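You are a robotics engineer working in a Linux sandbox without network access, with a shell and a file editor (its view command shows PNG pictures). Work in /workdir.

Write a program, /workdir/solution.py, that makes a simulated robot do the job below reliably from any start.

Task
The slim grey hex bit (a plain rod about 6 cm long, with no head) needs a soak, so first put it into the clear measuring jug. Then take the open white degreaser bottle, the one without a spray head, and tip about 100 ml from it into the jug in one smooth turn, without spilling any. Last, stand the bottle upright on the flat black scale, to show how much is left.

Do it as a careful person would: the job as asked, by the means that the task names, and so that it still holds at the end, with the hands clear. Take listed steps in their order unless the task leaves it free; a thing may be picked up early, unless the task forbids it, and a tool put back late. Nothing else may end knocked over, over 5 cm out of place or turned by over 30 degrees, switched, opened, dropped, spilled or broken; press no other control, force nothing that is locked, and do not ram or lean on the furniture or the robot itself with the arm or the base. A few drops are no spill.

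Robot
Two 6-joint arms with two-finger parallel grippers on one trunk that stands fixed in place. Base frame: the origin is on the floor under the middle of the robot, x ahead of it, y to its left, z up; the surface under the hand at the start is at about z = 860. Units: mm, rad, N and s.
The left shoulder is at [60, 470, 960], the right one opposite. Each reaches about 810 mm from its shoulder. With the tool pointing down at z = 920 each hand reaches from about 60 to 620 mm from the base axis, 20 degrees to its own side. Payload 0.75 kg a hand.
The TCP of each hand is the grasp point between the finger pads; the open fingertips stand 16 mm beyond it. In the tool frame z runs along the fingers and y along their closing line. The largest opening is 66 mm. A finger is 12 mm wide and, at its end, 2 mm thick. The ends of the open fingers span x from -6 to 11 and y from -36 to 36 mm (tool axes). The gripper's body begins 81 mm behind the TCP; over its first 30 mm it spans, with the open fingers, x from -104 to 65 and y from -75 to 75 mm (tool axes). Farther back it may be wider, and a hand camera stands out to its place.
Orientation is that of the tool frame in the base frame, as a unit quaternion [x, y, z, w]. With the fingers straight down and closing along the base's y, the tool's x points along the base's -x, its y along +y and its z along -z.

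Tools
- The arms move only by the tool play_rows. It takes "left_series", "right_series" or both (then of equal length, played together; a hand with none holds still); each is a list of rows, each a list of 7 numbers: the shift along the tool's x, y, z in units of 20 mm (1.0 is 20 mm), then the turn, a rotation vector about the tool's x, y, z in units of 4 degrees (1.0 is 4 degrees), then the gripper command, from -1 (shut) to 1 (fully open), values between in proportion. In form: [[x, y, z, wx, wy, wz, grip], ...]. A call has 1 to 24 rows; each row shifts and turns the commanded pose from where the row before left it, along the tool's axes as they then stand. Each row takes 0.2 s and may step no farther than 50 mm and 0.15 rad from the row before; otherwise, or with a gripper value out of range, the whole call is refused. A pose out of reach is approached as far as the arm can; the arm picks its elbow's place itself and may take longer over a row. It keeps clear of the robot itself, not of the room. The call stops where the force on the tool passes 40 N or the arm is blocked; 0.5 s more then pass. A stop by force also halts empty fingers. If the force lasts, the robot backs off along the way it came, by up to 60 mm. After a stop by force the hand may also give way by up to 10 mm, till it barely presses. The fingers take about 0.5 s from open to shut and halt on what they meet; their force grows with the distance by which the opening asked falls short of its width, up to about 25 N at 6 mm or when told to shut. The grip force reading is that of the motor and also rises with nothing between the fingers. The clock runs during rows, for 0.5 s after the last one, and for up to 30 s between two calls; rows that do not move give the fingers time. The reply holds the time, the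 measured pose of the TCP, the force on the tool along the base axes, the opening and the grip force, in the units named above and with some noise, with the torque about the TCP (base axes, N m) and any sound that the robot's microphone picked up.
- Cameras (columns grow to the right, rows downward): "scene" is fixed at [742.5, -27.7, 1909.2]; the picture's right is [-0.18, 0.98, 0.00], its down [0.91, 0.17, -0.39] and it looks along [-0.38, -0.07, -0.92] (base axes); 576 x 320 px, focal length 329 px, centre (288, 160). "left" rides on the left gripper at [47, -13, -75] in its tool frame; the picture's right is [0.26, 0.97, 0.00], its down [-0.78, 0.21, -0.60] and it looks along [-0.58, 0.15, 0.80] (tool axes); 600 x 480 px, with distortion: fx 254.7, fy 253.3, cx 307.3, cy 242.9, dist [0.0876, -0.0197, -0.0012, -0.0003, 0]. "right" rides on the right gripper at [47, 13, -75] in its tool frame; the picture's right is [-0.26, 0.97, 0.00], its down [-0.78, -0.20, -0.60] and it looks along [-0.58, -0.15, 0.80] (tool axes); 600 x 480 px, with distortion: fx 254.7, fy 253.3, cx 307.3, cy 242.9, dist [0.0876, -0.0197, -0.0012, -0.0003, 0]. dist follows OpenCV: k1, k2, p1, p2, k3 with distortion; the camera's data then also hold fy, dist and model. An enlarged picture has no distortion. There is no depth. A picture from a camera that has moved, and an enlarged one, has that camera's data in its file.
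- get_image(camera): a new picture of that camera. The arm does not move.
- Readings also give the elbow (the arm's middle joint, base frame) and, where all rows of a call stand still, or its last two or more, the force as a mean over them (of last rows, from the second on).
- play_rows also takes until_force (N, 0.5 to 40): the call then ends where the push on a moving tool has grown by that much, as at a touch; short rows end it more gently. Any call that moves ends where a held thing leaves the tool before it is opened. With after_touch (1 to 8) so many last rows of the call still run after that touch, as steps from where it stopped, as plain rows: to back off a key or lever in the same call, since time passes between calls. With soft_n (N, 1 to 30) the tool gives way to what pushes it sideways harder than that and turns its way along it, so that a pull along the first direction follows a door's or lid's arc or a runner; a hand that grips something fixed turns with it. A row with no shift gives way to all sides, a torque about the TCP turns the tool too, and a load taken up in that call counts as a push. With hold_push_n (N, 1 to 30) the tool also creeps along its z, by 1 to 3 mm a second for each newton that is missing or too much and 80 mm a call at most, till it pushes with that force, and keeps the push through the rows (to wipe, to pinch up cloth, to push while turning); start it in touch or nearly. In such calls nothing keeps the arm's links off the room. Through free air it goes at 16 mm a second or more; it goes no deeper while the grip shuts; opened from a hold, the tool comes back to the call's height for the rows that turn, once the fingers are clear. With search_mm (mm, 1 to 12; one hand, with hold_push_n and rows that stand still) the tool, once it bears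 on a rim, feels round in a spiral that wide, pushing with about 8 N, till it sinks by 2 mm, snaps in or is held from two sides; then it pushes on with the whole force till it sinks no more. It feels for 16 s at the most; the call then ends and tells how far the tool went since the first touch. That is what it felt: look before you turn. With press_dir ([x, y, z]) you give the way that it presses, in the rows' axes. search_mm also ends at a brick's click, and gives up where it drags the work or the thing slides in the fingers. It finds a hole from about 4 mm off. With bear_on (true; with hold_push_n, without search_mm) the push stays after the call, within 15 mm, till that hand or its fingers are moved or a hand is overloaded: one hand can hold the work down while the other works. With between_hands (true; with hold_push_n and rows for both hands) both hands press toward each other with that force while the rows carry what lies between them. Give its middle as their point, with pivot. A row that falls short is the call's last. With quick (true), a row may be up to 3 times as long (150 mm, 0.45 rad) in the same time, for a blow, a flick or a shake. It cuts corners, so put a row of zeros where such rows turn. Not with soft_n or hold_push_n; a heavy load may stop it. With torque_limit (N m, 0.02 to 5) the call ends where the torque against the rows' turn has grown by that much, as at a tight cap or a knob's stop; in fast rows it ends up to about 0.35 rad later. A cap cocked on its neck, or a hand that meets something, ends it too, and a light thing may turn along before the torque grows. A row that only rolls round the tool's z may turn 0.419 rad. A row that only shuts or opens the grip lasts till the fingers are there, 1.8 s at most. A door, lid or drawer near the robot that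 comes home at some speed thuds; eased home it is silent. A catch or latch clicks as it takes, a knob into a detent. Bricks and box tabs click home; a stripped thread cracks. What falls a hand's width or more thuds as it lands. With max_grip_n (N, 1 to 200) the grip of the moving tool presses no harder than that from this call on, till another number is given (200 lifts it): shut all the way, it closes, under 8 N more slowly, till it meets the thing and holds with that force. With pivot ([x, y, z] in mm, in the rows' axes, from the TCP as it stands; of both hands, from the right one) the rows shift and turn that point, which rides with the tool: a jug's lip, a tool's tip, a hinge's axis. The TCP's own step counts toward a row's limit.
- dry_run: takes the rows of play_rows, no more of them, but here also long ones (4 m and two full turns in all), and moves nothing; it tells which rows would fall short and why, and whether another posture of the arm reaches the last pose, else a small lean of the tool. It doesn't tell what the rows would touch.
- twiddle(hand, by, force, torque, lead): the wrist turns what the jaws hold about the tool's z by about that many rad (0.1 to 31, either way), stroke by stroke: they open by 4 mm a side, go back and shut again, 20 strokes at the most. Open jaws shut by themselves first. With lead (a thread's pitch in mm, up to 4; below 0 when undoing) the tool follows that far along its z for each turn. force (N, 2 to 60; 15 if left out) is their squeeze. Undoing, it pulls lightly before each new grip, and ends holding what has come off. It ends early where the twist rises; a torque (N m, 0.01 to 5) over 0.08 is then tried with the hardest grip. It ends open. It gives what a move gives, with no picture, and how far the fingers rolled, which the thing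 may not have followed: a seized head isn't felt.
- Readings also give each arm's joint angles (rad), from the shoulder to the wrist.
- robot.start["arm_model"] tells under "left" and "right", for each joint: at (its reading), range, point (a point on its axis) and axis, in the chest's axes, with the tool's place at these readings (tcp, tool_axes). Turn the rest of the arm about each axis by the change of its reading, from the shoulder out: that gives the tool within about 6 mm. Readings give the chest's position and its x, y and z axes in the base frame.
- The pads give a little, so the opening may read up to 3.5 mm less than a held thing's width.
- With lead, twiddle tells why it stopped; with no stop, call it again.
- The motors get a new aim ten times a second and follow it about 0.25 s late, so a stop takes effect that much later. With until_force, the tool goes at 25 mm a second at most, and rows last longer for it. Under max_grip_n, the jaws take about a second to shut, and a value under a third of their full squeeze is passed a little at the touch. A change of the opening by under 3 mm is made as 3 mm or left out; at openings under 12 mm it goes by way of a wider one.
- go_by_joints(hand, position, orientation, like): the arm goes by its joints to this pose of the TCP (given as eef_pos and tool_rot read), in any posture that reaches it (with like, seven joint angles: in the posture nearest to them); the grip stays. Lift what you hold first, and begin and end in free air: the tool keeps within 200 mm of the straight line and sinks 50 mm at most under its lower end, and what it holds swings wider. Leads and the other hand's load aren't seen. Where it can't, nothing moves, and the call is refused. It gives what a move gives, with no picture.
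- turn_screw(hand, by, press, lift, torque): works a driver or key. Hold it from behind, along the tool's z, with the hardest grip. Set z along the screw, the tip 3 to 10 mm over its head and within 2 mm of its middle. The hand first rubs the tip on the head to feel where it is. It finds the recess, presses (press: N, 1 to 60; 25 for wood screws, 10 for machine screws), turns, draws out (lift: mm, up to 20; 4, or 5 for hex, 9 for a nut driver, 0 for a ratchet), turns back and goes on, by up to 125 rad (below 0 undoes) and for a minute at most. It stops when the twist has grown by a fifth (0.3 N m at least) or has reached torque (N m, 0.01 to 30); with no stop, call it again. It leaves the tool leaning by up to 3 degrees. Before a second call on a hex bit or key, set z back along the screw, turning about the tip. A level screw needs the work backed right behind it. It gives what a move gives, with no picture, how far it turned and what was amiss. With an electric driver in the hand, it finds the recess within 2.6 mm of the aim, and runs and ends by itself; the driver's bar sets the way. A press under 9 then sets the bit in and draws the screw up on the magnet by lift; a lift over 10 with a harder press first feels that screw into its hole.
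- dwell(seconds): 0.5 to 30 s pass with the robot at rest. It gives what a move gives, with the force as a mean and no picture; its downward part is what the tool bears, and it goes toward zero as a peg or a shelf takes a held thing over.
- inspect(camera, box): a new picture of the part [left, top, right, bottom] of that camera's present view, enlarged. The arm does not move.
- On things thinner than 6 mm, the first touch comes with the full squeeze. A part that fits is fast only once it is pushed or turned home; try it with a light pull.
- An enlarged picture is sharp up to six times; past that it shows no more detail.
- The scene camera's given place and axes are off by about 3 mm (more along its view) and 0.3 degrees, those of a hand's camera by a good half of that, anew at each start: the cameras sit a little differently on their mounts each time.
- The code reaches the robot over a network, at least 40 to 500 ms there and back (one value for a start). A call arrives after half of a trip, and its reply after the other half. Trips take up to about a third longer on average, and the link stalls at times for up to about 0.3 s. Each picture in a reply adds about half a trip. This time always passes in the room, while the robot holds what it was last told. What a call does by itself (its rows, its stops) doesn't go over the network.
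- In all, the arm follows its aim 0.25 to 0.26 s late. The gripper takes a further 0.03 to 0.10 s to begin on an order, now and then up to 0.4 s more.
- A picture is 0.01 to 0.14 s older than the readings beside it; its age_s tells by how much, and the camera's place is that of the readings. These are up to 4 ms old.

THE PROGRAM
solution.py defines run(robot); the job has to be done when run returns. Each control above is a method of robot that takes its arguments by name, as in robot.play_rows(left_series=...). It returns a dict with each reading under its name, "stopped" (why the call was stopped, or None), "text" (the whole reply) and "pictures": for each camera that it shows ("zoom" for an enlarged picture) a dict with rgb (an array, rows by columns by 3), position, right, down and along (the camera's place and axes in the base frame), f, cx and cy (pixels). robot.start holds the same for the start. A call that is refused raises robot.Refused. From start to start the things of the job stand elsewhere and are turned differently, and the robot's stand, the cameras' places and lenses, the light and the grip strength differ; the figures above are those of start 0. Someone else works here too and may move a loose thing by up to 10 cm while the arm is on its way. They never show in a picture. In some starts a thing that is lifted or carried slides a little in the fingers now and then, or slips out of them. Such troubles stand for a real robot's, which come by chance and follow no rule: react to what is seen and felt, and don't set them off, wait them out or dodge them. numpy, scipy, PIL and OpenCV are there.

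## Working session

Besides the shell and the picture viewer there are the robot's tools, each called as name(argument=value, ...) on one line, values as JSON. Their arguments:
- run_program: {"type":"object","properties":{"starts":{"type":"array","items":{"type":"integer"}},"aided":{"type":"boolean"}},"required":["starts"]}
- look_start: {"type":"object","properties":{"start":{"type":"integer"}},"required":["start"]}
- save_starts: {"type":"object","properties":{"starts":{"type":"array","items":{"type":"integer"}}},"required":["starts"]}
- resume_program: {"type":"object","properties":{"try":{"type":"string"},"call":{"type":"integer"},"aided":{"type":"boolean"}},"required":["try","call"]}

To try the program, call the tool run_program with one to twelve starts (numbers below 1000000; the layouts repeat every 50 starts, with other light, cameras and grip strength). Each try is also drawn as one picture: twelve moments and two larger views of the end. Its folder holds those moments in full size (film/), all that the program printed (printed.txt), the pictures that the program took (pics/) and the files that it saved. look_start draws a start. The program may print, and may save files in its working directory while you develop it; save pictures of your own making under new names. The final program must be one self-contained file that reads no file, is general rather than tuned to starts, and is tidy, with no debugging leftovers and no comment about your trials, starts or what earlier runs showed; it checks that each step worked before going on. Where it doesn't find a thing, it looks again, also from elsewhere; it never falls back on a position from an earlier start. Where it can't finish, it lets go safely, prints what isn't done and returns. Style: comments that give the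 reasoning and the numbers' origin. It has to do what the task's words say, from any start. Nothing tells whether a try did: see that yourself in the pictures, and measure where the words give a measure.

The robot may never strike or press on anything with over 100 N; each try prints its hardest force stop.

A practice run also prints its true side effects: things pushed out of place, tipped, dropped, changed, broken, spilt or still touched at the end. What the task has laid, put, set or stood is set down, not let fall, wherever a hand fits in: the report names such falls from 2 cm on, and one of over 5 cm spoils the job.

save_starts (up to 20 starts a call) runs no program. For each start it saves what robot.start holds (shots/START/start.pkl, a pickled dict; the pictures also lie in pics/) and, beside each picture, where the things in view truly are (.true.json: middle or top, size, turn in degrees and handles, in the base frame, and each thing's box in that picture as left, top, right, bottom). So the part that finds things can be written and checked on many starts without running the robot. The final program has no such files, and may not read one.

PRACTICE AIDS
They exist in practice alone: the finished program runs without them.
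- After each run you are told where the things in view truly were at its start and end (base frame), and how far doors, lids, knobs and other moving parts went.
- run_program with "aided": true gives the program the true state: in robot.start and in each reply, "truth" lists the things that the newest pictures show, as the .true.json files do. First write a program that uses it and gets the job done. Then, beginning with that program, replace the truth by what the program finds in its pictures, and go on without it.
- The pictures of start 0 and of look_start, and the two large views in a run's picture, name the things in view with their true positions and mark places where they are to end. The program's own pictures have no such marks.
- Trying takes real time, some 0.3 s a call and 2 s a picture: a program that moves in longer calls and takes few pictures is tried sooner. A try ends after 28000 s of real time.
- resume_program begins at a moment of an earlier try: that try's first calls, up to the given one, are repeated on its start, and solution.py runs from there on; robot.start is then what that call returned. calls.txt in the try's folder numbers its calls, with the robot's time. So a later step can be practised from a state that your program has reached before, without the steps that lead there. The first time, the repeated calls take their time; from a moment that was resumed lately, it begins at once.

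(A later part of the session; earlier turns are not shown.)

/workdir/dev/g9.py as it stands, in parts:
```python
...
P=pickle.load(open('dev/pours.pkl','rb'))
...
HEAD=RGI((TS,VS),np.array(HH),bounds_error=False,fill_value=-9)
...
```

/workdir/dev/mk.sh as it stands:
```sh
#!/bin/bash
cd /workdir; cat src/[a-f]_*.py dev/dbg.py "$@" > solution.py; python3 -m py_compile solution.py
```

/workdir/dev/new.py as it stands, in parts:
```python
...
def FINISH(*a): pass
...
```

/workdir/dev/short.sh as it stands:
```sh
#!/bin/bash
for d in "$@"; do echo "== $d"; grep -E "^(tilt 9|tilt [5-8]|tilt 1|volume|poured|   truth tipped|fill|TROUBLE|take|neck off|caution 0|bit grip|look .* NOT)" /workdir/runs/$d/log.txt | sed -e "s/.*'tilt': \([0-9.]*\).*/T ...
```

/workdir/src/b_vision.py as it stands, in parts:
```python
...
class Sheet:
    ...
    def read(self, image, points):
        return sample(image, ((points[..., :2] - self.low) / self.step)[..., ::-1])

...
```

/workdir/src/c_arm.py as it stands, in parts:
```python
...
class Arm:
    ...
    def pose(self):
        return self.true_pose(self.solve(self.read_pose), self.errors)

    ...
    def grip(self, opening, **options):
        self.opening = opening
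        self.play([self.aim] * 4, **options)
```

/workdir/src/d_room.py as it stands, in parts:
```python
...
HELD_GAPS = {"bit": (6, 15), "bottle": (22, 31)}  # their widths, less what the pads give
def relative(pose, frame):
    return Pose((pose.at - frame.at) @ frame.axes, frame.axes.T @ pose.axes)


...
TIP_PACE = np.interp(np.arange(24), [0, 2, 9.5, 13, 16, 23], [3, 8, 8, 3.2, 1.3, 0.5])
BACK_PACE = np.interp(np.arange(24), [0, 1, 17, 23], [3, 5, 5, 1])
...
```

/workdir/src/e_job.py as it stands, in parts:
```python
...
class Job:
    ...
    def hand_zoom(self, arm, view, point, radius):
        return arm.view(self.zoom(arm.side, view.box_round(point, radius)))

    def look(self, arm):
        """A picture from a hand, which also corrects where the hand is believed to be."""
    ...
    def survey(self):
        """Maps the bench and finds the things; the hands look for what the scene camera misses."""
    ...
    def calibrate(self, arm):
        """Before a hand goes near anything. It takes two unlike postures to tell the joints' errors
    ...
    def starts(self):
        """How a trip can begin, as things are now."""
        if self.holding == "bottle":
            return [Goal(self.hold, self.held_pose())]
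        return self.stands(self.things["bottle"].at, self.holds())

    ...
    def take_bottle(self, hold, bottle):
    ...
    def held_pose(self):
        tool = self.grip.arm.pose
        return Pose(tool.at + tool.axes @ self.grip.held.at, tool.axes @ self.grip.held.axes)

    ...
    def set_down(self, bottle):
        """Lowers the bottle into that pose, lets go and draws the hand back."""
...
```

```bash
cd /workdir && ls runs | tail -20 && for r in $(ls runs | grep -E "^02[12]_"); do bash dev/short.sh $r; done 2>/dev/null | cut -c1-420
```

```text
019_start19
019_start4
019_start53
019_start7
020_start19
020_start7
021_start0
021_start19
021_start4
021_start53
021_start6
021_start9
022_start123451
022_start310010
022_start424212
022_start555505
022_start70002
022_start811
022_start9008
022_start999913
== 021_start0
bit grip left | fill 65.5 0.05 | take right -25.0 0.0 | neck off [ 0.32 -3.87  3.46] 26.9 | 
   TROUBLE the bottle has slid in the fingers
   take right -25.0 0.0 | neck off [ 0.16 -1.14  2.23] 26.9 | tilt 94.46 93.62 | TT 94 | 61 70 85 94 lag 0.76 poured 104.37 124.15 | take left -62.0 0.2 | unlocated 5
== 021_start19
bit grip right | fill 65.0 0.06 | take right -25.0 0.0 | neck off [-4.75  0.43  0.76] 26.9 | 
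   TROUBLE the bottle has slid in the fingers
   take right -18.0 0.0 | neck off [1.78 1.83 2.21] 26.9 | tilt 94.59 94.01 | TT 94 | 53 71 73 79 84 89 90 95 lag 0.25 poured 100.02 116.25 | take left 18.0 0.2 | unlocated 7
== 021_start4
bit grip left | fill 65.0 0.05 | take right -25.0 0.0 | neck off [ 0.22 -3.79  0.3 ] 27.4 | tilt 94.59 94.95 | TT 95 | 73 83 86 89 95 lag 0.38 poured 101.28 121.09 | take left -48.0 0.2 | unlocated 1
== 021_start53
bit grip left | fill 65.0 0.05 | take left -62.0 0.0 | neck off [ 0.89  2.98 -0.31] 27.2 | tilt 94.59 92.95 | TT 93 | 43 53 58 63 64 70 77 78 75 83 91 82 89 74 91 88 98 lag 0.27 poured 99.16 115.09 | unlocated 7
== 021_start6
bit grip left | fill 65.5 0.06 | take right 25.0 0.0 | take left -18.0 0.2 | 
   TROUBLE the left hand was stopped: stopped in row 1 (left hand): the held thing left the tool; the commanded pose is now
   take left 25.0 0.0 | neck off [0.92 1.61 1.24] 27.0 | tilt 94.46 93.84 | TT 94 | 48 56 62 67 70 73 82 84 88 90 98 lag 0.27 poured 100.97 123.85 | unlocated 3
== 021_start9
bit grip left | fill 65.5 0.05 | take right -25.0 0.0 | 
   TROUBLE the right hand was stopped: stopped in row 9 (right hand): the held thing left the tool; the commanded pose is n
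   take right -25.0 0.0 | neck off [ 1.91 -0.76  0.68] 27.5 | tilt 94.46 94.99 | TT 96 | 77 87 100 lag 0.68 poured 108.43 116.65 | take left -18.0 0.2 | unlocated 4
== 022_start123451
bit grip left | fill 65.0 0.06 | take right 25.0 0.0 | neck off -0.43 12.74 26.9 | tilt 94.59 94.23 | TT 94 | 44 52 63 71 79 86 lag 0.3 poured 100.0 111.69 | take left -48.0 0.2 | unlocated 2
== 022_start310010
bit grip left | fill 65.5 0.06 | take left 25.0 0.0 | 
   TROUBLE the left hand was stopped: stopped in row 1 (left hand): the held thing left the tool; the commanded pose is now
   take left 25.0 0.0 | 
   TROUBLE the left hand was stopped: stopped in row 9 (left hand): the held thing left the tool; the commanded pose is now
   take left -48.0 0.0 | neck off -11.17 11.06 26.6 | 
   TROUBLE the bottle has slid in the fingers
   take left -62.0 0.0 | 
   TROUBLE the left hand was stopped: stopped in row 4 (left hand): the held thing left the tool; the commanded pose is now
   take left -62.0 0.0 | neck off -0.9 12.6 27.8 | tilt 94.46 93.25 | TT 94 | 55 58 65 70 77 83 89 lag 0.33 poured 100.0 112.6 | unlocated 10
== 022_start424212
bit grip left | fill 65.0 0.06 | take left 18.0 0.0 | neck off -3.03 11.52 27.4 | 
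   TROUBLE the bottle has slid in the fingers
   take left -25.0 0.0 | neck off -1.96 14.33 27.1 | tilt 94.59 92.66 | TT 92 | 38 40 46 48 tilt 96.19 97.27 | 83 93 lag 0.35 poured 100.0 116.43 | unlocated 4
== 022_start555505
bit grip left | fill 65.5 0.05 | take right 25.0 0.0 | 
   TROUBLE the right hand was stopped: stopped in row 5 (right hand): the held thing left the tool; the commanded pose is n
   take right 25.0 0.0 | 
   TROUBLE the right hand was stopped: stopped in row 3 (right hand): the held thing left the tool; the commanded pose is n
   take right 25.0 0.0 | neck off -4.89 14.12 26.9 | 
   TROUBLE the bottle has slid in the fingers
   take right 25.0 0.0 | neck off 0.41 13.73 26.9 | tilt 94.46 93.64 | TT 94 | 49 63 74 81 lag 0.6 poured 100.0 105.06 | unlocated 5
== 022_start70002
bit grip left | fill 65.5 0.05 | take right 25.0 0.0 | neck off -0.34 12.19 27.0 | tilt 94.46 93.79 | TT 93 | 50 46 54 59 tilt 96.07 96.01 | 83 89 lag 0.27 poured 100.0 105.69 | unlocated 3
== 022_start811
bit grip left | fill 65.5 0.04 | take right -25.0 0.0 | neck off -12.5 11.33 26.9 | 
   TROUBLE the bottle has slid in the fingers
   take right -18.0 0.0 | neck off -0.83 13.24 26.9 | tilt 94.46 93.88 | TT 94 | 51 68 77 81 lag 0.52 poured 100.0 108.63 | 
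   TROUBLE the scale is no longer where it was
   take right 25.0 0.0 | unlocated 9
== 022_start9008
bit grip left | fill 64.5 0.05 | take right -25.0 0.0 | neck off -0.33 13.3 27.5 | tilt 94.71 94.53 | TT 95 | 51 69 82 88 lag 0.35 poured 100.0 113.04 | unlocated 3
== 022_start999913
bit grip left | fill 65.0 0.05 | take left 25.0 0.0 | neck off -3.24 11.53 27.7 | 
   TROUBLE the bottle has slid in the fingers
   take left 18.0 0.0 | neck off -0.98 11.15 27.7 | tilt 94.59 94.5 | TT 95 | 46 63 62 69 74 78 84 87 91 lag 0.22 poured 100.0 125.53 | unlocated 2
```

```bash
cd /workdir && cat dev/g8.py dev/g9.py dev/g7.py dev/new.py dev/lg.sh dev/disp.py
```

```text
exec(open('/workdir/dev/new.py').read())
import re
def NOTE(*a): pass
TRUE={'021_start4':162,'021_start53':168,'021_start19':166,'021_start0':160,'021_start9':149,'021_start6':164,'022_start123451':172,'022_start310010':170,'022_start424212':149,'022_start555505':176,'022_start70002':159,'022_start811':174,'022_start9008':170,'022_start999913':155}
out={}
for d,g in TRUE.items():
    C=[l.split() for l in open(f'runs/{d}/calls.txt')]; C=[(float(c[1]),c[3]) for c in C]
    k=max(i for i,c in enumerate(C) if c[1]=='dwell'); k0=k-4
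    lag=(C[k-1][0]-C[k0+1][0])/2
    log=open(f'runs/{d}/log.txt').read(); vols=[float(x) for x in re.findall(r'^volume (\S+)',log,re.M)]; L=float(re.findall(r'^volume .* (\S+)$',log,re.M)[0])
    tl=[(float(a),float(b)) for a,b in re.findall(r'^tilt (\S+) (\S+)',log,re.M)]
    i=next(i for i in range(k+1,len(C)) if C[i][1]=='play_rows' and C[i][0]-C[i-1][0]>5.2)
    t0=C[i][0]; ts=[]; nud=[]; j=i+1
    while len(ts)<len(vols):
        (ts if C[j][1]=='inspect' else nud).append(C[j][0]-t0); j+=1
    back=C[j][0]-t0-5.3
    out[d]=dict(ts=np.array(ts),vols=np.array(vols),nud=nud,back=back,V=264-g,tl=tl,lag=lag)
    print(d,'lag',round(lag,2),L,'dw',round(C[k][0]-C[k0][0],1),'tipdur',round(C[i][0]-C[i-1][0],1),np.round(ts,1),np.round(vols),np.round(nud,1),'back',round(back,1),264-g,[t[1] for t in tl[:-1]])
pickle.dump(out,open('dev/pours.pkl','wb'))
exec(open('/workdir/dev/new.py').read())
from scipy.optimize import brentq
from scipy.interpolate import RegularGridInterpolator as RGI
P=pickle.load(open('dev/pours.pkl','rb'))
P['021_start4']['ts']-=0; 
height,across=np.meshgrid(np.arange(BOTTLE_FLOOR+.5,BOTTLE_HEIGHT,1),np.arange(-BORE,BORE,0.25)+0.125)
cells=2*np.sqrt(np.maximum((bottle_radius(height)-1)**2-across**2,0))/4000
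TS=np.arange(50,112,1.); VS=np.arange(20,520,2.); HH=[]
for t in np.radians(TS):
    z=((height-BOTTLE_HEIGHT)*np.cos(t)-(across-MOUTH_RADIUS)*np.sin(t)).ravel(); o=z.argsort(); HH.append(np.interp(VS,np.cumsum(cells.ravel()[o]),z[o]))
HEAD=RGI((TS,VS),np.array(HH),bounds_error=False,fill_value=-9)
def sim(p,d,Cd,fill=230,n=2):
    T=[t[1]+d for t in p['tl'][:-1]]
    k=list(-5.3+0.2*np.arange(25)+0.25); a=list(np.r_[0,np.cumsum(TIP_PACE)/TIP_PACE.sum()]*T[0])
    if len(T)>1: k+=[p['nud'][0]-1.1+.25,p['nud'][0]-.5+.25]; a+=[T[0],T[1]]
    k+=list(p['back']+.25+0.2*np.arange(25)); a+=list(T[-1]*(1-np.r_[0,np.cumsum(BACK_PACE)/BACK_PACE.sum()]))
    t=np.arange(-4,p['back']+1.6,.04); tilt=np.interp(t,k,a); V=[0]
    for x in tilt[:-1]:
        H=max(HEAD((x,fill-V[-1])),0); V.append(V[-1]+.04*Cd*.551*42*(H/6.5)**n)
    return t,np.array(V)
if __name__=='__main__':
  for Cd,n in((.3,2),(.45,2),(.6,2),(.45,1.5),(.6,1.5)):
    ds=[];R=[]
    for k,p in P.items():
        d=brentq(lambda d:sim(p,d,Cd,n=n)[1][-1]-p['V'],-8,10,xtol=.02); t,V=sim(p,d,Cd,n=n); ds.append(d)
        m=np.interp(p['ts']-p['lag']*.67-.07-.2,t,V); R+=list(zip(m,p['vols']-m))
        if (Cd,n)==(.45,2): print(k,round(d,1),m.round(),(p['vols']-m).round(),'flow',round((np.interp(p['back'],t,V)-np.interp(p['back']-.5,t,V))*2,1),'after',round(V[-1]-np.interp(p['back'],t,V),1))
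    R=np.array(R); print(Cd,n,'d',np.mean(ds).round(2),np.std(ds).round(2),[(a,R[(R[:,0]>a)&(R[:,0]<=a+10),1].mean().round(1),R[(R[:,0]>a)&(R[:,0]<=a+10),1].std().round(1)) for a in range(50,100,10)])
exec(open('/workdir/dev/new.py').read())
def NOTE(*a): pass
ims=[]
for d in sys.argv[1:]:
    D=pickle.load(open(f'runs/{d}/dumps.pkl','rb'))
    P=[x for x in D if x[0]=='pour']; E=[x for x in D if x[0]=='empty'][-1]; jug=Pose(*E[2][0])
    for x in P[-4:]:
        v=mk(x[1]); im=v.rgb.copy()
        if v.axes[2,1]>0: im=np.ascontiguousarray(im[::-1,::-1])
        cv2.putText(im,f'{read_jug(v,jug):.0f}',(10,40),0,1.3,(255,0,0),3); ims.append(im[100:])
mont(ims,4,scale=0.7)
import sys,pickle,glob,json; sys.path.insert(0,'/workdir/dev')
for f in sorted(glob.glob('/workdir/src/[a-e]_*.py')): exec(compile(open(f).read(),f,'exec'))
from PIL import Image
from mont import mont; from plot import plot
np.set_printoptions(precision=2,suppress=True,linewidth=170)
def load(f):
    d=json.load(open(f+'.json')); d['rgb']=np.array(Image.open(f+'.png').convert('RGB')); return d
def tr(T,name): return [t for t in T if t['name']==name][0]
def draw(view,pose,outline,k=1,col=(255,0,0),im=None):
    im=cv2.resize(view.rgb,None,fx=k,fy=k,interpolation=cv2.INTER_CUBIC) if im is None else im
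    for u in view.project(place(pose,outline((view.at-pose.at)@pose.axes)[0])):
        if np.abs(u).max()<5000: cv2.circle(im,tuple(np.round(((u+.5)*k-.5)*8).astype(int)),8,col,-1,8,3)
    return im
def NOTE(*a): print('   ',*[np.round(x,2) if not isinstance(x,str) else x for x in a])
def LEAD(*a): pass
def TRUTH(*a): pass
def DUMP(*a): pass
def FINISH(*a): pass
def mk(d):
    v=View.__new__(View); v.__dict__.update(d); return v
def CHECK(*a): pass
def FORCE(*a): pass
def LOOK(*a): pass
#!/bin/bash
# lg.sh run [before] : log round the troubles
grep -v "lead\|^line" /workdir/runs/$1/log.txt | grep -B${2:-6} -m${3:-2} TROUBLE | cut -c1-170
exec(open('/workdir/dev/new.py').read())
ims=[]
for d in sys.argv[1:]:
    try: im=np.array(Image.open(f'runs/{d}/display.png'))
    except Exception: im=np.zeros((320,576,3),np.uint8)
    im=cv2.resize(im,(360,200)); cv2.putText(im,d,(4,18),0,.6,(255,0,0),2); ims.append(im)
mont(ims,4,scale=1)
```

```bash
cd /workdir && for r in 021_start6 021_start9 022_start310010 022_start555505; do echo "=== $r"; grep -v "lead\|^line\|^look\|in place\|^jug\|^bottle \[" runs/$r/log.txt | grep -B5 "left the tool" | cut -c1-200; done; ls runs/022_start310010
```

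```text
=== 021_start6
neck miss [-2.54 -1.05 -1.72]
neck gap 27.4 33.4
bottle fit [0.05 0.78 0.27] [0.45 0.76] [1.]
held [-11.08  -0.35 178.96] [448.47  27.57 874.87] 27.4
   truth held {'centre': [449.0, 21.0, 968.0], 'yaw': -94.0, 'tilt': 0, 'foot_top_z': [873.0, 1062.0]} [449.21  28.82 968.86]
TROUBLE the left hand was stopped: stopped in row 1 (left hand): the held thing left the tool; the commanded pose is now the measured one
=== 021_start9
neck miss [ 0.7   0.3  -0.01]
neck gap 27.5 30.7
bottle fit [ 0.98  1.88 -0.24] [-0.52 -0.68] [0.99]
held [-13.11  -1.43 177.24] [ 388.77 -125.38  872.39] 27.5
   truth held {'centre': [391.0, -134.0, 968.0], 'yaw': 47.0, 'tilt': 0, 'foot_top_z': [874.0, 1062.0]} [ 387.92 -126.49  966.38]
TROUBLE the right hand was stopped: stopped in row 9 (right hand): the held thing left the tool; the commanded pose is now the measured one
=== 022_start310010
bottle fit [-0.15 -0.17  0.3 ] [-0.26  0.26] [0.99]
bottle fit [ 0.73 -0.46 -0.44] [-0.01 -0.07] [0.99]
bottle fit [ 0.05  0.35 -0.37] [-0.25  0.05] [0.99]
neck miss [ 0.19 -0.07  0.54]
neck gap 27.4 32.6
TROUBLE the left hand was stopped: stopped in row 1 (left hand): the held thing left the tool; the commanded pose is now the measured one
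--
neck miss [0.02 0.25 0.73]
neck gap 27.4 32.9
bottle fit [1.11 0.56 1.21] [-0.27  1.41] [1.]
held [-11.68  -1.02 175.78] [ 415.3  -114.72  875.77] 27.4
   truth held {'centre': [412.0, -109.0, 970.0], 'yaw': -43.0, 'tilt': 1, 'foot_top_z': [876.0, 1065.0]} [ 414.86 -112.41  969.74]
TROUBLE the left hand was stopped: stopped in row 9 (left hand): the held thing left the tool; the commanded pose is now the measured one
--
neck miss [-0.51  0.36  0.76]
neck gap 27.0 32.9
bottle fit [ 1.34 -0.55  0.48] [1.74 0.09] [0.99]
held [-11.43  -1.33 176.38] [435.29 212.48 870.35] 26.6
   truth held {'centre': [438.0, 216.0, 965.0], 'yaw': -51.0, 'tilt': 1, 'foot_top_z': [870.0, 1060.0]} [438.15 212.63 964.31]
TROUBLE the left hand was stopped: stopped in row 4 (left hand): the held thing left the tool; the commanded pose is now the measured one
=== 022_start555505
neck miss [0.51 0.36 0.63]
neck gap 26.9 24.0
bottle fit [1.2  0.89 0.42] [ 0.13 -0.23] [1.]
held [-12.2    0.91 176.51] [ 333.53 -144.94  874.48] 26.9
   truth held {'centre': [334.0, -141.0, 968.0], 'yaw': 120.0, 'tilt': 0, 'foot_top_z': [874.0, 1062.0]} [ 333.75 -145.31  968.48]
TROUBLE the right hand was stopped: stopped in row 5 (right hand): the held thing left the tool; the commanded pose is now the measured one
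--
bottle fit [-0.29 -0.96  1.79] [-0.1  -0.29] [0.98]
bottle fit [-0.25  0.56 -0.42] [-0.09  0.2 ] [0.99]
bottle fit [ 0.22  0.17 -0.14] [-0.13  0.35] [0.98]
neck miss [ 0.1  -0.21 -0.39]
neck gap 26.9 24.4
TROUBLE the right hand was stopped: stopped in row 3 (right hand): the held thing left the tool; the commanded pose is now the measured one
calls.txt
display.png
dumps.pkl
film
film.png
log.txt
moves.pkl
pics
printed.txt
solution.py
```

```bash
cd /workdir && python3 dev/g7.py 022_start999913 022_start555505 022_start424212 021_start53 >/dev/null; grep -ril "spil" runs/*/printed.txt | head; cat runs/022_start999913/pics/$(ls runs/022_start999913/pics | grep json | tail -3 | head -1) | head -c 900; echo; ls runs/022_start999913/pics | tail -30
```

```text
{"position": [608.1, -11.6, 1959.8], "right": [-0.1382, 0.9904, 0.0], "down": [0.9675, 0.135, -0.2137], "along": [-0.2117, -0.0295, -0.9769], "f": 885.9, "cx": 162.9, "cy": -59.6, "age_s": 0.114}
208_zoom.json
208_zoom.png
209_zoom.json
209_zoom.png
210_zoom.json
210_zoom.png
211_zoom.json
211_zoom.png
212_zoom.json
212_zoom.png
213_zoom.json
213_zoom.png
214_zoom.json
214_zoom.png
215_zoom.json
215_zoom.png
218_zoom.json
218_zoom.png
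221_zoom.json
221_zoom.png
224_left.json
224_left.png
225_zoom.json
225_zoom.png
226_zoom.json
226_zoom.png
237_zoom.json
237_zoom.png
238_zoom.json
238_zoom.png
```

View /workdir/pics/m.png

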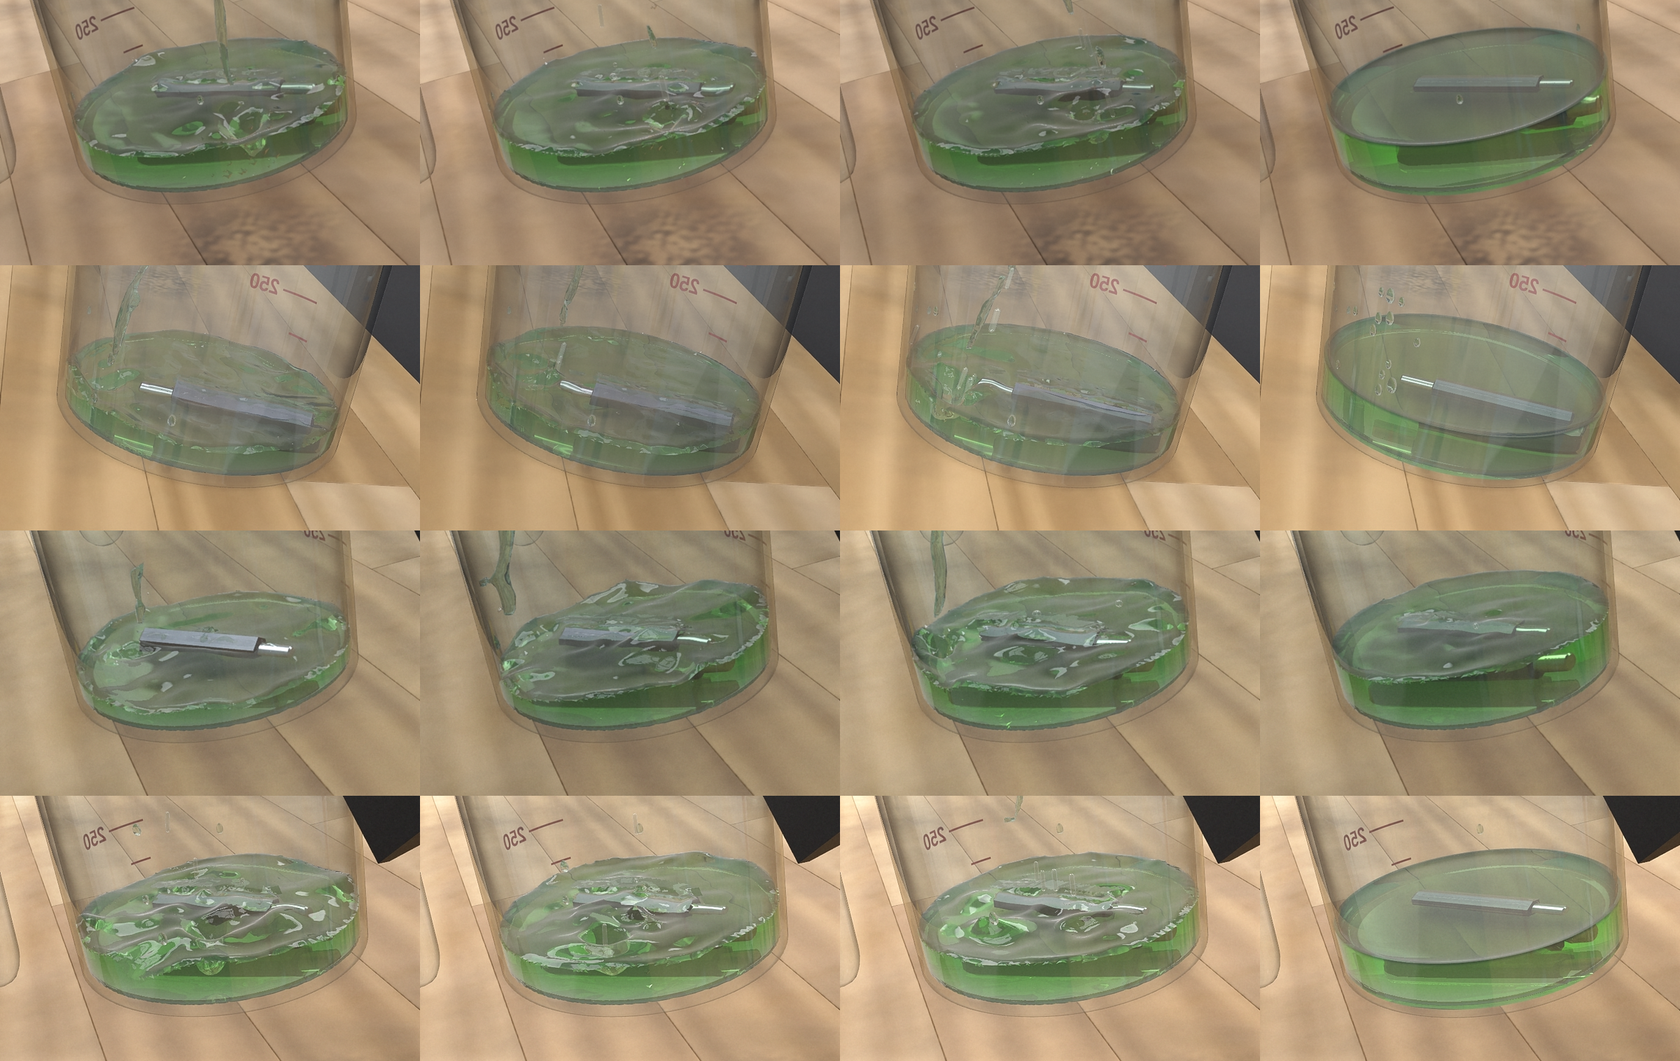

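```bash
cd /workdir && cat > dev/g10.py <<'EOF'
exec(open('/workdir/dev/g9.py').read().split("if __name__")[0])
DS=np.linspace(-3,3,61)
def bank(p,Cd,n=2,fill=230):
    T=[t[1] for t in p['tl'][:-1]]
    k=list(-5.3+0.2*np.arange(25)+0.25); a=list(np.r_[0,np.cumsum(TIP_PACE)/TIP_PACE.sum()]*T[0])
    if len(T)>1: k+=[p['nud'][0]-1.1+.25,p['nud'][0]-.5+.25]; a+=[T[0],T[1]]
    k+=list(p['back']+.25+0.2*np.arange(25)); a+=list(T[-1]*(1-np.r_[0,np.cumsum(BACK_PACE)/BACK_PACE.sum()]))
    t=np.arange(-4,p['back']+1.6,.04); tilt=np.interp(t,k,a); V=[np.zeros(len(DS))]
    for x in tilt[:-1]:
        H=np.maximum(HEAD(np.c_[x+DS,fill-V[-1]]),0); V.append(V[-1]+.04*Cd*.551*42*(H/6.5)**n)
    return t,np.array(V)
for Cd in(.4,.45,.55,.7):
  B={k:bank(p,Cd) for k,p in P.items()}
  for mu,sd in((0,0.01),(0,.5),(0,1.),(0,3)):
    for slope,sb in((0,4),(.3,4),(.3,2)):
      if sd<.1 and slope: continue
      E=[]
      for k,p in P.items():
        t,V=B[k]; m=np.stack([np.interp(p['ts']-p['lag']*.67-.07,t,V[:,j]) for j in range(len(DS))],1)
        r=p['vols'][:,None]-m-slope*(100-m); n=len(r); s=4.
        chi=(r**2).sum(0)/s**2-r.sum(0)**2/(s**2*(n+s**2/sb**2))+((DS-mu)/sd)**2
        w=np.exp(-(chi-chi.min())/2); w/=w.sum(); E.append(w@V[-1]-p['V'])
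      E=np.array(E); print(Cd,'prior',sd,'slope',slope,'sb',sb,'mean',E.mean().round(1),'sd',E.std().round(1),E.round())
EOF
python3 dev/g10.py
```

```text
0.4 prior 0.01 slope 0 sb 4 mean -0.6 sd 7.0 [  8.   3.  -7. -12. -11.   2.   4. -10.   6.   2.  12.  -1.  -4.  -2.]
0.4 prior 0.5 slope 0 sb 4 mean 3.5 sd 4.7 [ 5. -4.  3.  3.  6. -1.  6.  2.  3. 11.  5. 10.  6. -7.]
0.4 prior 0.5 slope 0.3 sb 4 mean -0.9 sd 3.2 [ 2.  1. -1. -5. -1. -1. -0. -6.  2.  2.  2.  1. -2. -9.]
0.4 prior 0.5 slope 0.3 sb 2 mean -3.0 sd 3.9 [ -0.  -3.   0.  -3.   3.  -5.  -6.  -5.  -5.   1.  -4.   1.  -3. -13.]
0.4 prior 1.0 slope 0 sb 4 mean 4.8 sd 6.2 [ 4. -5.  6.  7. 11. -1.  6.  5.  3. 14.  3. 13.  9. -8.]
0.4 prior 1.0 slope 0.3 sb 4 mean -0.9 sd 3.7 [ -0.   0.   2.  -1.   5.  -2.  -3.  -3.  -0.   2.  -3.   2.  -0. -12.]
0.4 prior 1.0 slope 0.3 sb 2 mean -3.4 sd 5.3 [ -2.  -3.   1.  -1.   8.  -6.  -8.  -4.  -7.   0.  -7.   1.  -3. -15.]
0.4 prior 3 slope 0 sb 4 mean 5.4 sd 7.0 [ 4. -5.  7.  9. 13. -2.  6.  6.  2. 16.  2. 15. 11. -9.]
0.4 prior 3 slope 0.3 sb 4 mean -0.8 sd 4.7 [ -2.   0.   3.   1.   9.  -2.  -4.  -2.  -1.   2.  -5.   3.   0. -13.]
0.4 prior 3 slope 0.3 sb 2 mean -3.5 sd 5.9 [ -3.  -3.   2.  -0.   9.  -7.  -9.  -4.  -8.   0.  -9.   1.  -2. -16.]
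0.45 prior 0.01 slope 0 sb 4 mean 4.1 sd 7.1 [13.  6. -2. -7. -6.  6.  9. -6. 12.  6. 17.  4.  1.  3.]
0.45 prior 0.5 slope 0 sb 4 mean 4.5 sd 4.8 [ 6. -3.  5.  3.  7. -0.  7.  3.  5. 12.  6. 11.  8. -6.]
0.45 prior 0.5 slope 0.3 sb 4 mean 0.7 sd 3.3 [ 4.  2.  1. -3.  1.  0.  1. -4.  4.  4.  4.  3.  1. -7.]
0.45 prior 0.5 slope 0.3 sb 2 mean -2.4 sd 4.1 [  0.  -3.   1.  -3.   4.  -5.  -6.  -5.  -3.   1.  -3.   1.  -2. -13.]
0.45 prior 1.0 slope 0 sb 4 mean 4.8 sd 6.1 [ 4. -4.  6.  6. 11. -1.  6.  5.  3. 14.  3. 13.  9. -9.]
0.45 prior 1.0 slope 0.3 sb 4 mean -0.7 sd 3.8 [ -0.   0.   2.  -1.   5.  -2.  -3.  -3.   1.   3.  -2.   2.  -0. -12.]
0.45 prior 1.0 slope 0.3 sb 2 mean -3.7 sd 5.2 [ -2.  -4.   1.  -2.   7.  -7.  -9.  -5.  -6.   0.  -7.   1.  -3. -16.]
0.45 prior 3 slope 0 sb 4 mean 4.9 sd 6.8 [ 3. -5.  7.  8. 12. -2.  6.  6.  2. 15.  2. 14. 10. -9.]
0.45 prior 3 slope 0.3 sb 4 mean -1.4 sd 4.7 [ -3.  -0.   3.  -0.   8.  -3.  -5.  -3.  -1.   2.  -5.   2.  -0. -14.]
0.45 prior 3 slope 0.3 sb 2 mean -4.1 sd 5.8 [ -3.  -4.   1.  -1.   8.  -7. -10.  -5.  -8.  -0.  -9.   0.  -3. -17.]
0.55 prior 0.01 slope 0 sb 4 mean 11.7 sd 7.3 [21. 12.  6. -0.  3. 13. 17.  1. 21. 14. 25. 12. 10. 10.]
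0.55 prior 0.5 slope 0 sb 4 mean 5.9 sd 4.9 [ 7. -1.  6.  4.  8.  1.  7.  4.  8. 13.  8. 12.  9. -5.]
0.55 prior 0.5 slope 0.3 sb 4 mean 3.0 sd 3.6 [ 6.  3.  3. -1.  5.  1.  3. -2.  7.  6.  6.  6.  3. -6.]
0.55 prior 0.5 slope 0.3 sb 2 mean -1.8 sd 4.4 [  1.  -3.   1.  -2.   5.  -5.  -5.  -4.  -1.   2.  -2.   2.  -1. -13.]
0.55 prior 1.0 slope 0 sb 4 mean 4.5 sd 5.8 [ 3. -4.  6.  6. 10. -1.  5.  4.  4. 13.  4. 13.  9. -9.]
0.55 prior 1.0 slope 0.3 sb 4 mean -0.7 sd 4.0 [ -1.   0.   2.  -1.   6.  -2.  -3.  -3.   2.   2.  -2.   2.   0. -12.]
0.55 prior 1.0 slope 0.3 sb 2 mean -4.3 sd 5.2 [ -3.  -5.   0.  -3.   6.  -8. -10.  -6.  -5.  -1.  -7.  -0.  -3. -17.]
0.55 prior 3 slope 0 sb 4 mean 4.0 sd 6.3 [  2.  -4.   6.   6.  11.  -2.   4.   5.   3.  13.   2.  13.   9. -10.]
0.55 prior 3 slope 0.3 sb 4 mean -2.5 sd 4.7 [ -4.  -1.   2.  -2.   6.  -4.  -6.  -4.  -1.   0.  -6.   1.  -1. -15.]
0.55 prior 3 slope 0.3 sb 2 mean -5.3 sd 5.6 [ -4.  -5.  -0.  -3.   6.  -9. -11.  -6.  -7.  -2.  -9.  -1.  -4. -18.]
0.7 prior 0.01 slope 0 sb 4 mean 20.2 sd 7.6 [30. 18. 15.  8. 12. 20. 25.  9. 31. 22. 34. 20. 19. 18.]
0.7 prior 0.5 slope 0 sb 4 mean 6.9 sd 5.0 [ 7.  0.  7.  5.  9.  2.  8.  5. 11. 14. 10. 13. 10. -5.]
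0.7 prior 0.5 slope 0.3 sb 4 mean 4.9 sd 4.0 [ 8.  4.  5.  1.  7.  2.  4. -0. 11.  8.  9.  8.  6. -5.]
0.7 prior 0.5 slope 0.3 sb 2 mean -1.6 sd 4.7 [  1.  -4.   1.  -2.   6.  -6.  -5.  -4.   1.   2.  -1.   3.   0. -14.]
0.7 prior 1.0 slope 0 sb 4 mean 4.0 sd 5.6 [  2.  -3.   6.   4.   9.  -2.   4.   4.   5.  12.   4.  12.   8. -10.]
0.7 prior 1.0 slope 0.3 sb 4 mean -1.1 sd 4.2 [ -1.  -0.   2.  -2.   5.  -3.  -4.  -4.   3.   2.  -2.   2.   0. -13.]
0.7 prior 1.0 slope 0.3 sb 2 mean -5.4 sd 5.2 [ -4.  -6.  -1.  -4.   5.  -9. -11.  -7.  -4.  -2.  -7.  -1.  -4. -18.]
0.7 prior 3 slope 0 sb 4 mean 2.9 sd 5.9 [  1.  -4.   5.   4.   9.  -3.   3.   3.   3.  11.   2.  11.   7. -11.]
0.7 prior 3 slope 0.3 sb 4 mean -3.9 sd 4.6 [ -5.  -2.   0.  -4.   4.  -6.  -8.  -6.  -1.  -2.  -6.  -1.  -3. -17.]
0.7 prior 3 slope 0.3 sb 2 mean -6.8 sd 5.4 [ -6.  -7.  -2.  -5.   4. -11. -13.  -8.  -7.  -4.  -9.  -3.  -6. -20.]
```

```bash
cd /workdir && cp -r src src_bak_022 && cat > dev/x30.py <<'EOF'
NECK_GRIP_HEIGHT=174.0
def run(robot):
    job=Job(robot); job.survey()
    for arm in job.arms: job.calibrate(arm)
    job.bit_is_in=True
    start=job.starts()[0]
    HELD_GAPS['bottle']=(22,40)
    job.take_bottle(start.hold,start.pose)
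    arm=job.grip.arm
    print('gap',arm.gap,relative(arm.pose,job.held_pose()).at)
    job.hand_zoom(arm,job.look(arm),arm.pose.at,40)
    job.set_down(start.pose)
    FINISH(job)
EOF
bash dev/mk.sh dev/x30.py
```

```text
(no output)
```

run_program(starts=[4], aided=true)

```text
start 4: the program ran to its end; ended at 97 s after 73 calls; force stops 0; side effects: none; picture: runs/023_start4/film.png
truly, at the start (base frame, mm): long hex bit middle [406.0, 50.0, 865.0], turned -90.0 degrees; jug top [408.0, 165.0, 864.0], turned 87.0 degrees; degreaser bottle middle [503.0, -156.0, 954.0], turned -26.0 degrees; measuring jug middle [409.0, 180.0, 932.0], turned 87.0 degrees; kitchen scale pan top [688.0, 150.0, 878.0], turned -90.0 degrees; brake lever screw middle [573.0, 419.0, 881.0], turned to 0.0 degrees (shut -720.0, open 760.0); brake lever middle [588.0, 423.0, 868.0], turned -165.0 degrees; brake lever arm middle [574.0, 357.0, 867.0], turned to -0.0 degrees (shut 0.0, open 32.0); paint brush middle [605.0, -460.0, 868.0], turned -86.0 degrees; stem bolt middle [649.0, 533.0, 905.0], turned to 0.0 degrees (shut -720.0, open 760.0)
truly, at the end (base frame, mm): long hex bit middle [406.0, 50.0, 865.0], turned -90.0 degrees; jug top [408.0, 165.0, 864.0], turned 87.0 degrees; degreaser bottle middle [503.0, -158.0, 954.0], turned -26.0 degrees; measuring jug middle [409.0, 180.0, 932.0], turned 87.0 degrees; kitchen scale pan top [688.0, 150.0, 878.0], turned -90.0 degrees; grease tin middle [635.0, -260.0, 871.0], turned -90.0 degrees; sanding block middle [650.0, -140.0, 875.0], turned 0.0 degrees; cleaning brush middle [645.0, -40.0, 877.0], turned -5.0 degrees; paint brush middle [605.0, -460.0, 868.0], turned -86.0 degrees; nut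 middle [745.0, -145.0, 864.0], turned 10.0 degrees; bolt middle [775.0, -100.0, 869.0], turned -30.0 degrees; kitchen scale tare button middle [584.0, 95.0, 879.0], slid to -0.0 (shut 0.0, open 2.0); washer middle [800.0, -190.0, 861.0], turned 50.0 degrees; brake lever middle [588.0, 423.0, 868.0], turned -165.0 degrees; brake lever arm middle [574.0, 357.0, 867.0], turned to -0.0 degrees (shut 0.0, open 32.0); spare seat post middle [688.0, -554.0, 874.0], turned -90.0 degrees
truly, parts that move: brake lever screw turns from -720 (shut) to 760 (open) degrees: 0 at the start, 0 to 0 on the way, 0 at the end; brake lever arm turns from 0 (shut) to 32 (open) degrees: -0 at the start, -0 to -0 on the way, -0 at the end; stem bolt turns from -720 (shut) to 760 (open) degrees: 0 at the start, 0 to 0 on the way, 0 at the end; kitchen scale tare button slides from 0 (shut) to 2 (open) mm: -0 at the start, -0 to -0 on the way, -0 at the end
gap 28.7 [-11.19  -1.78 173.9 ]
```

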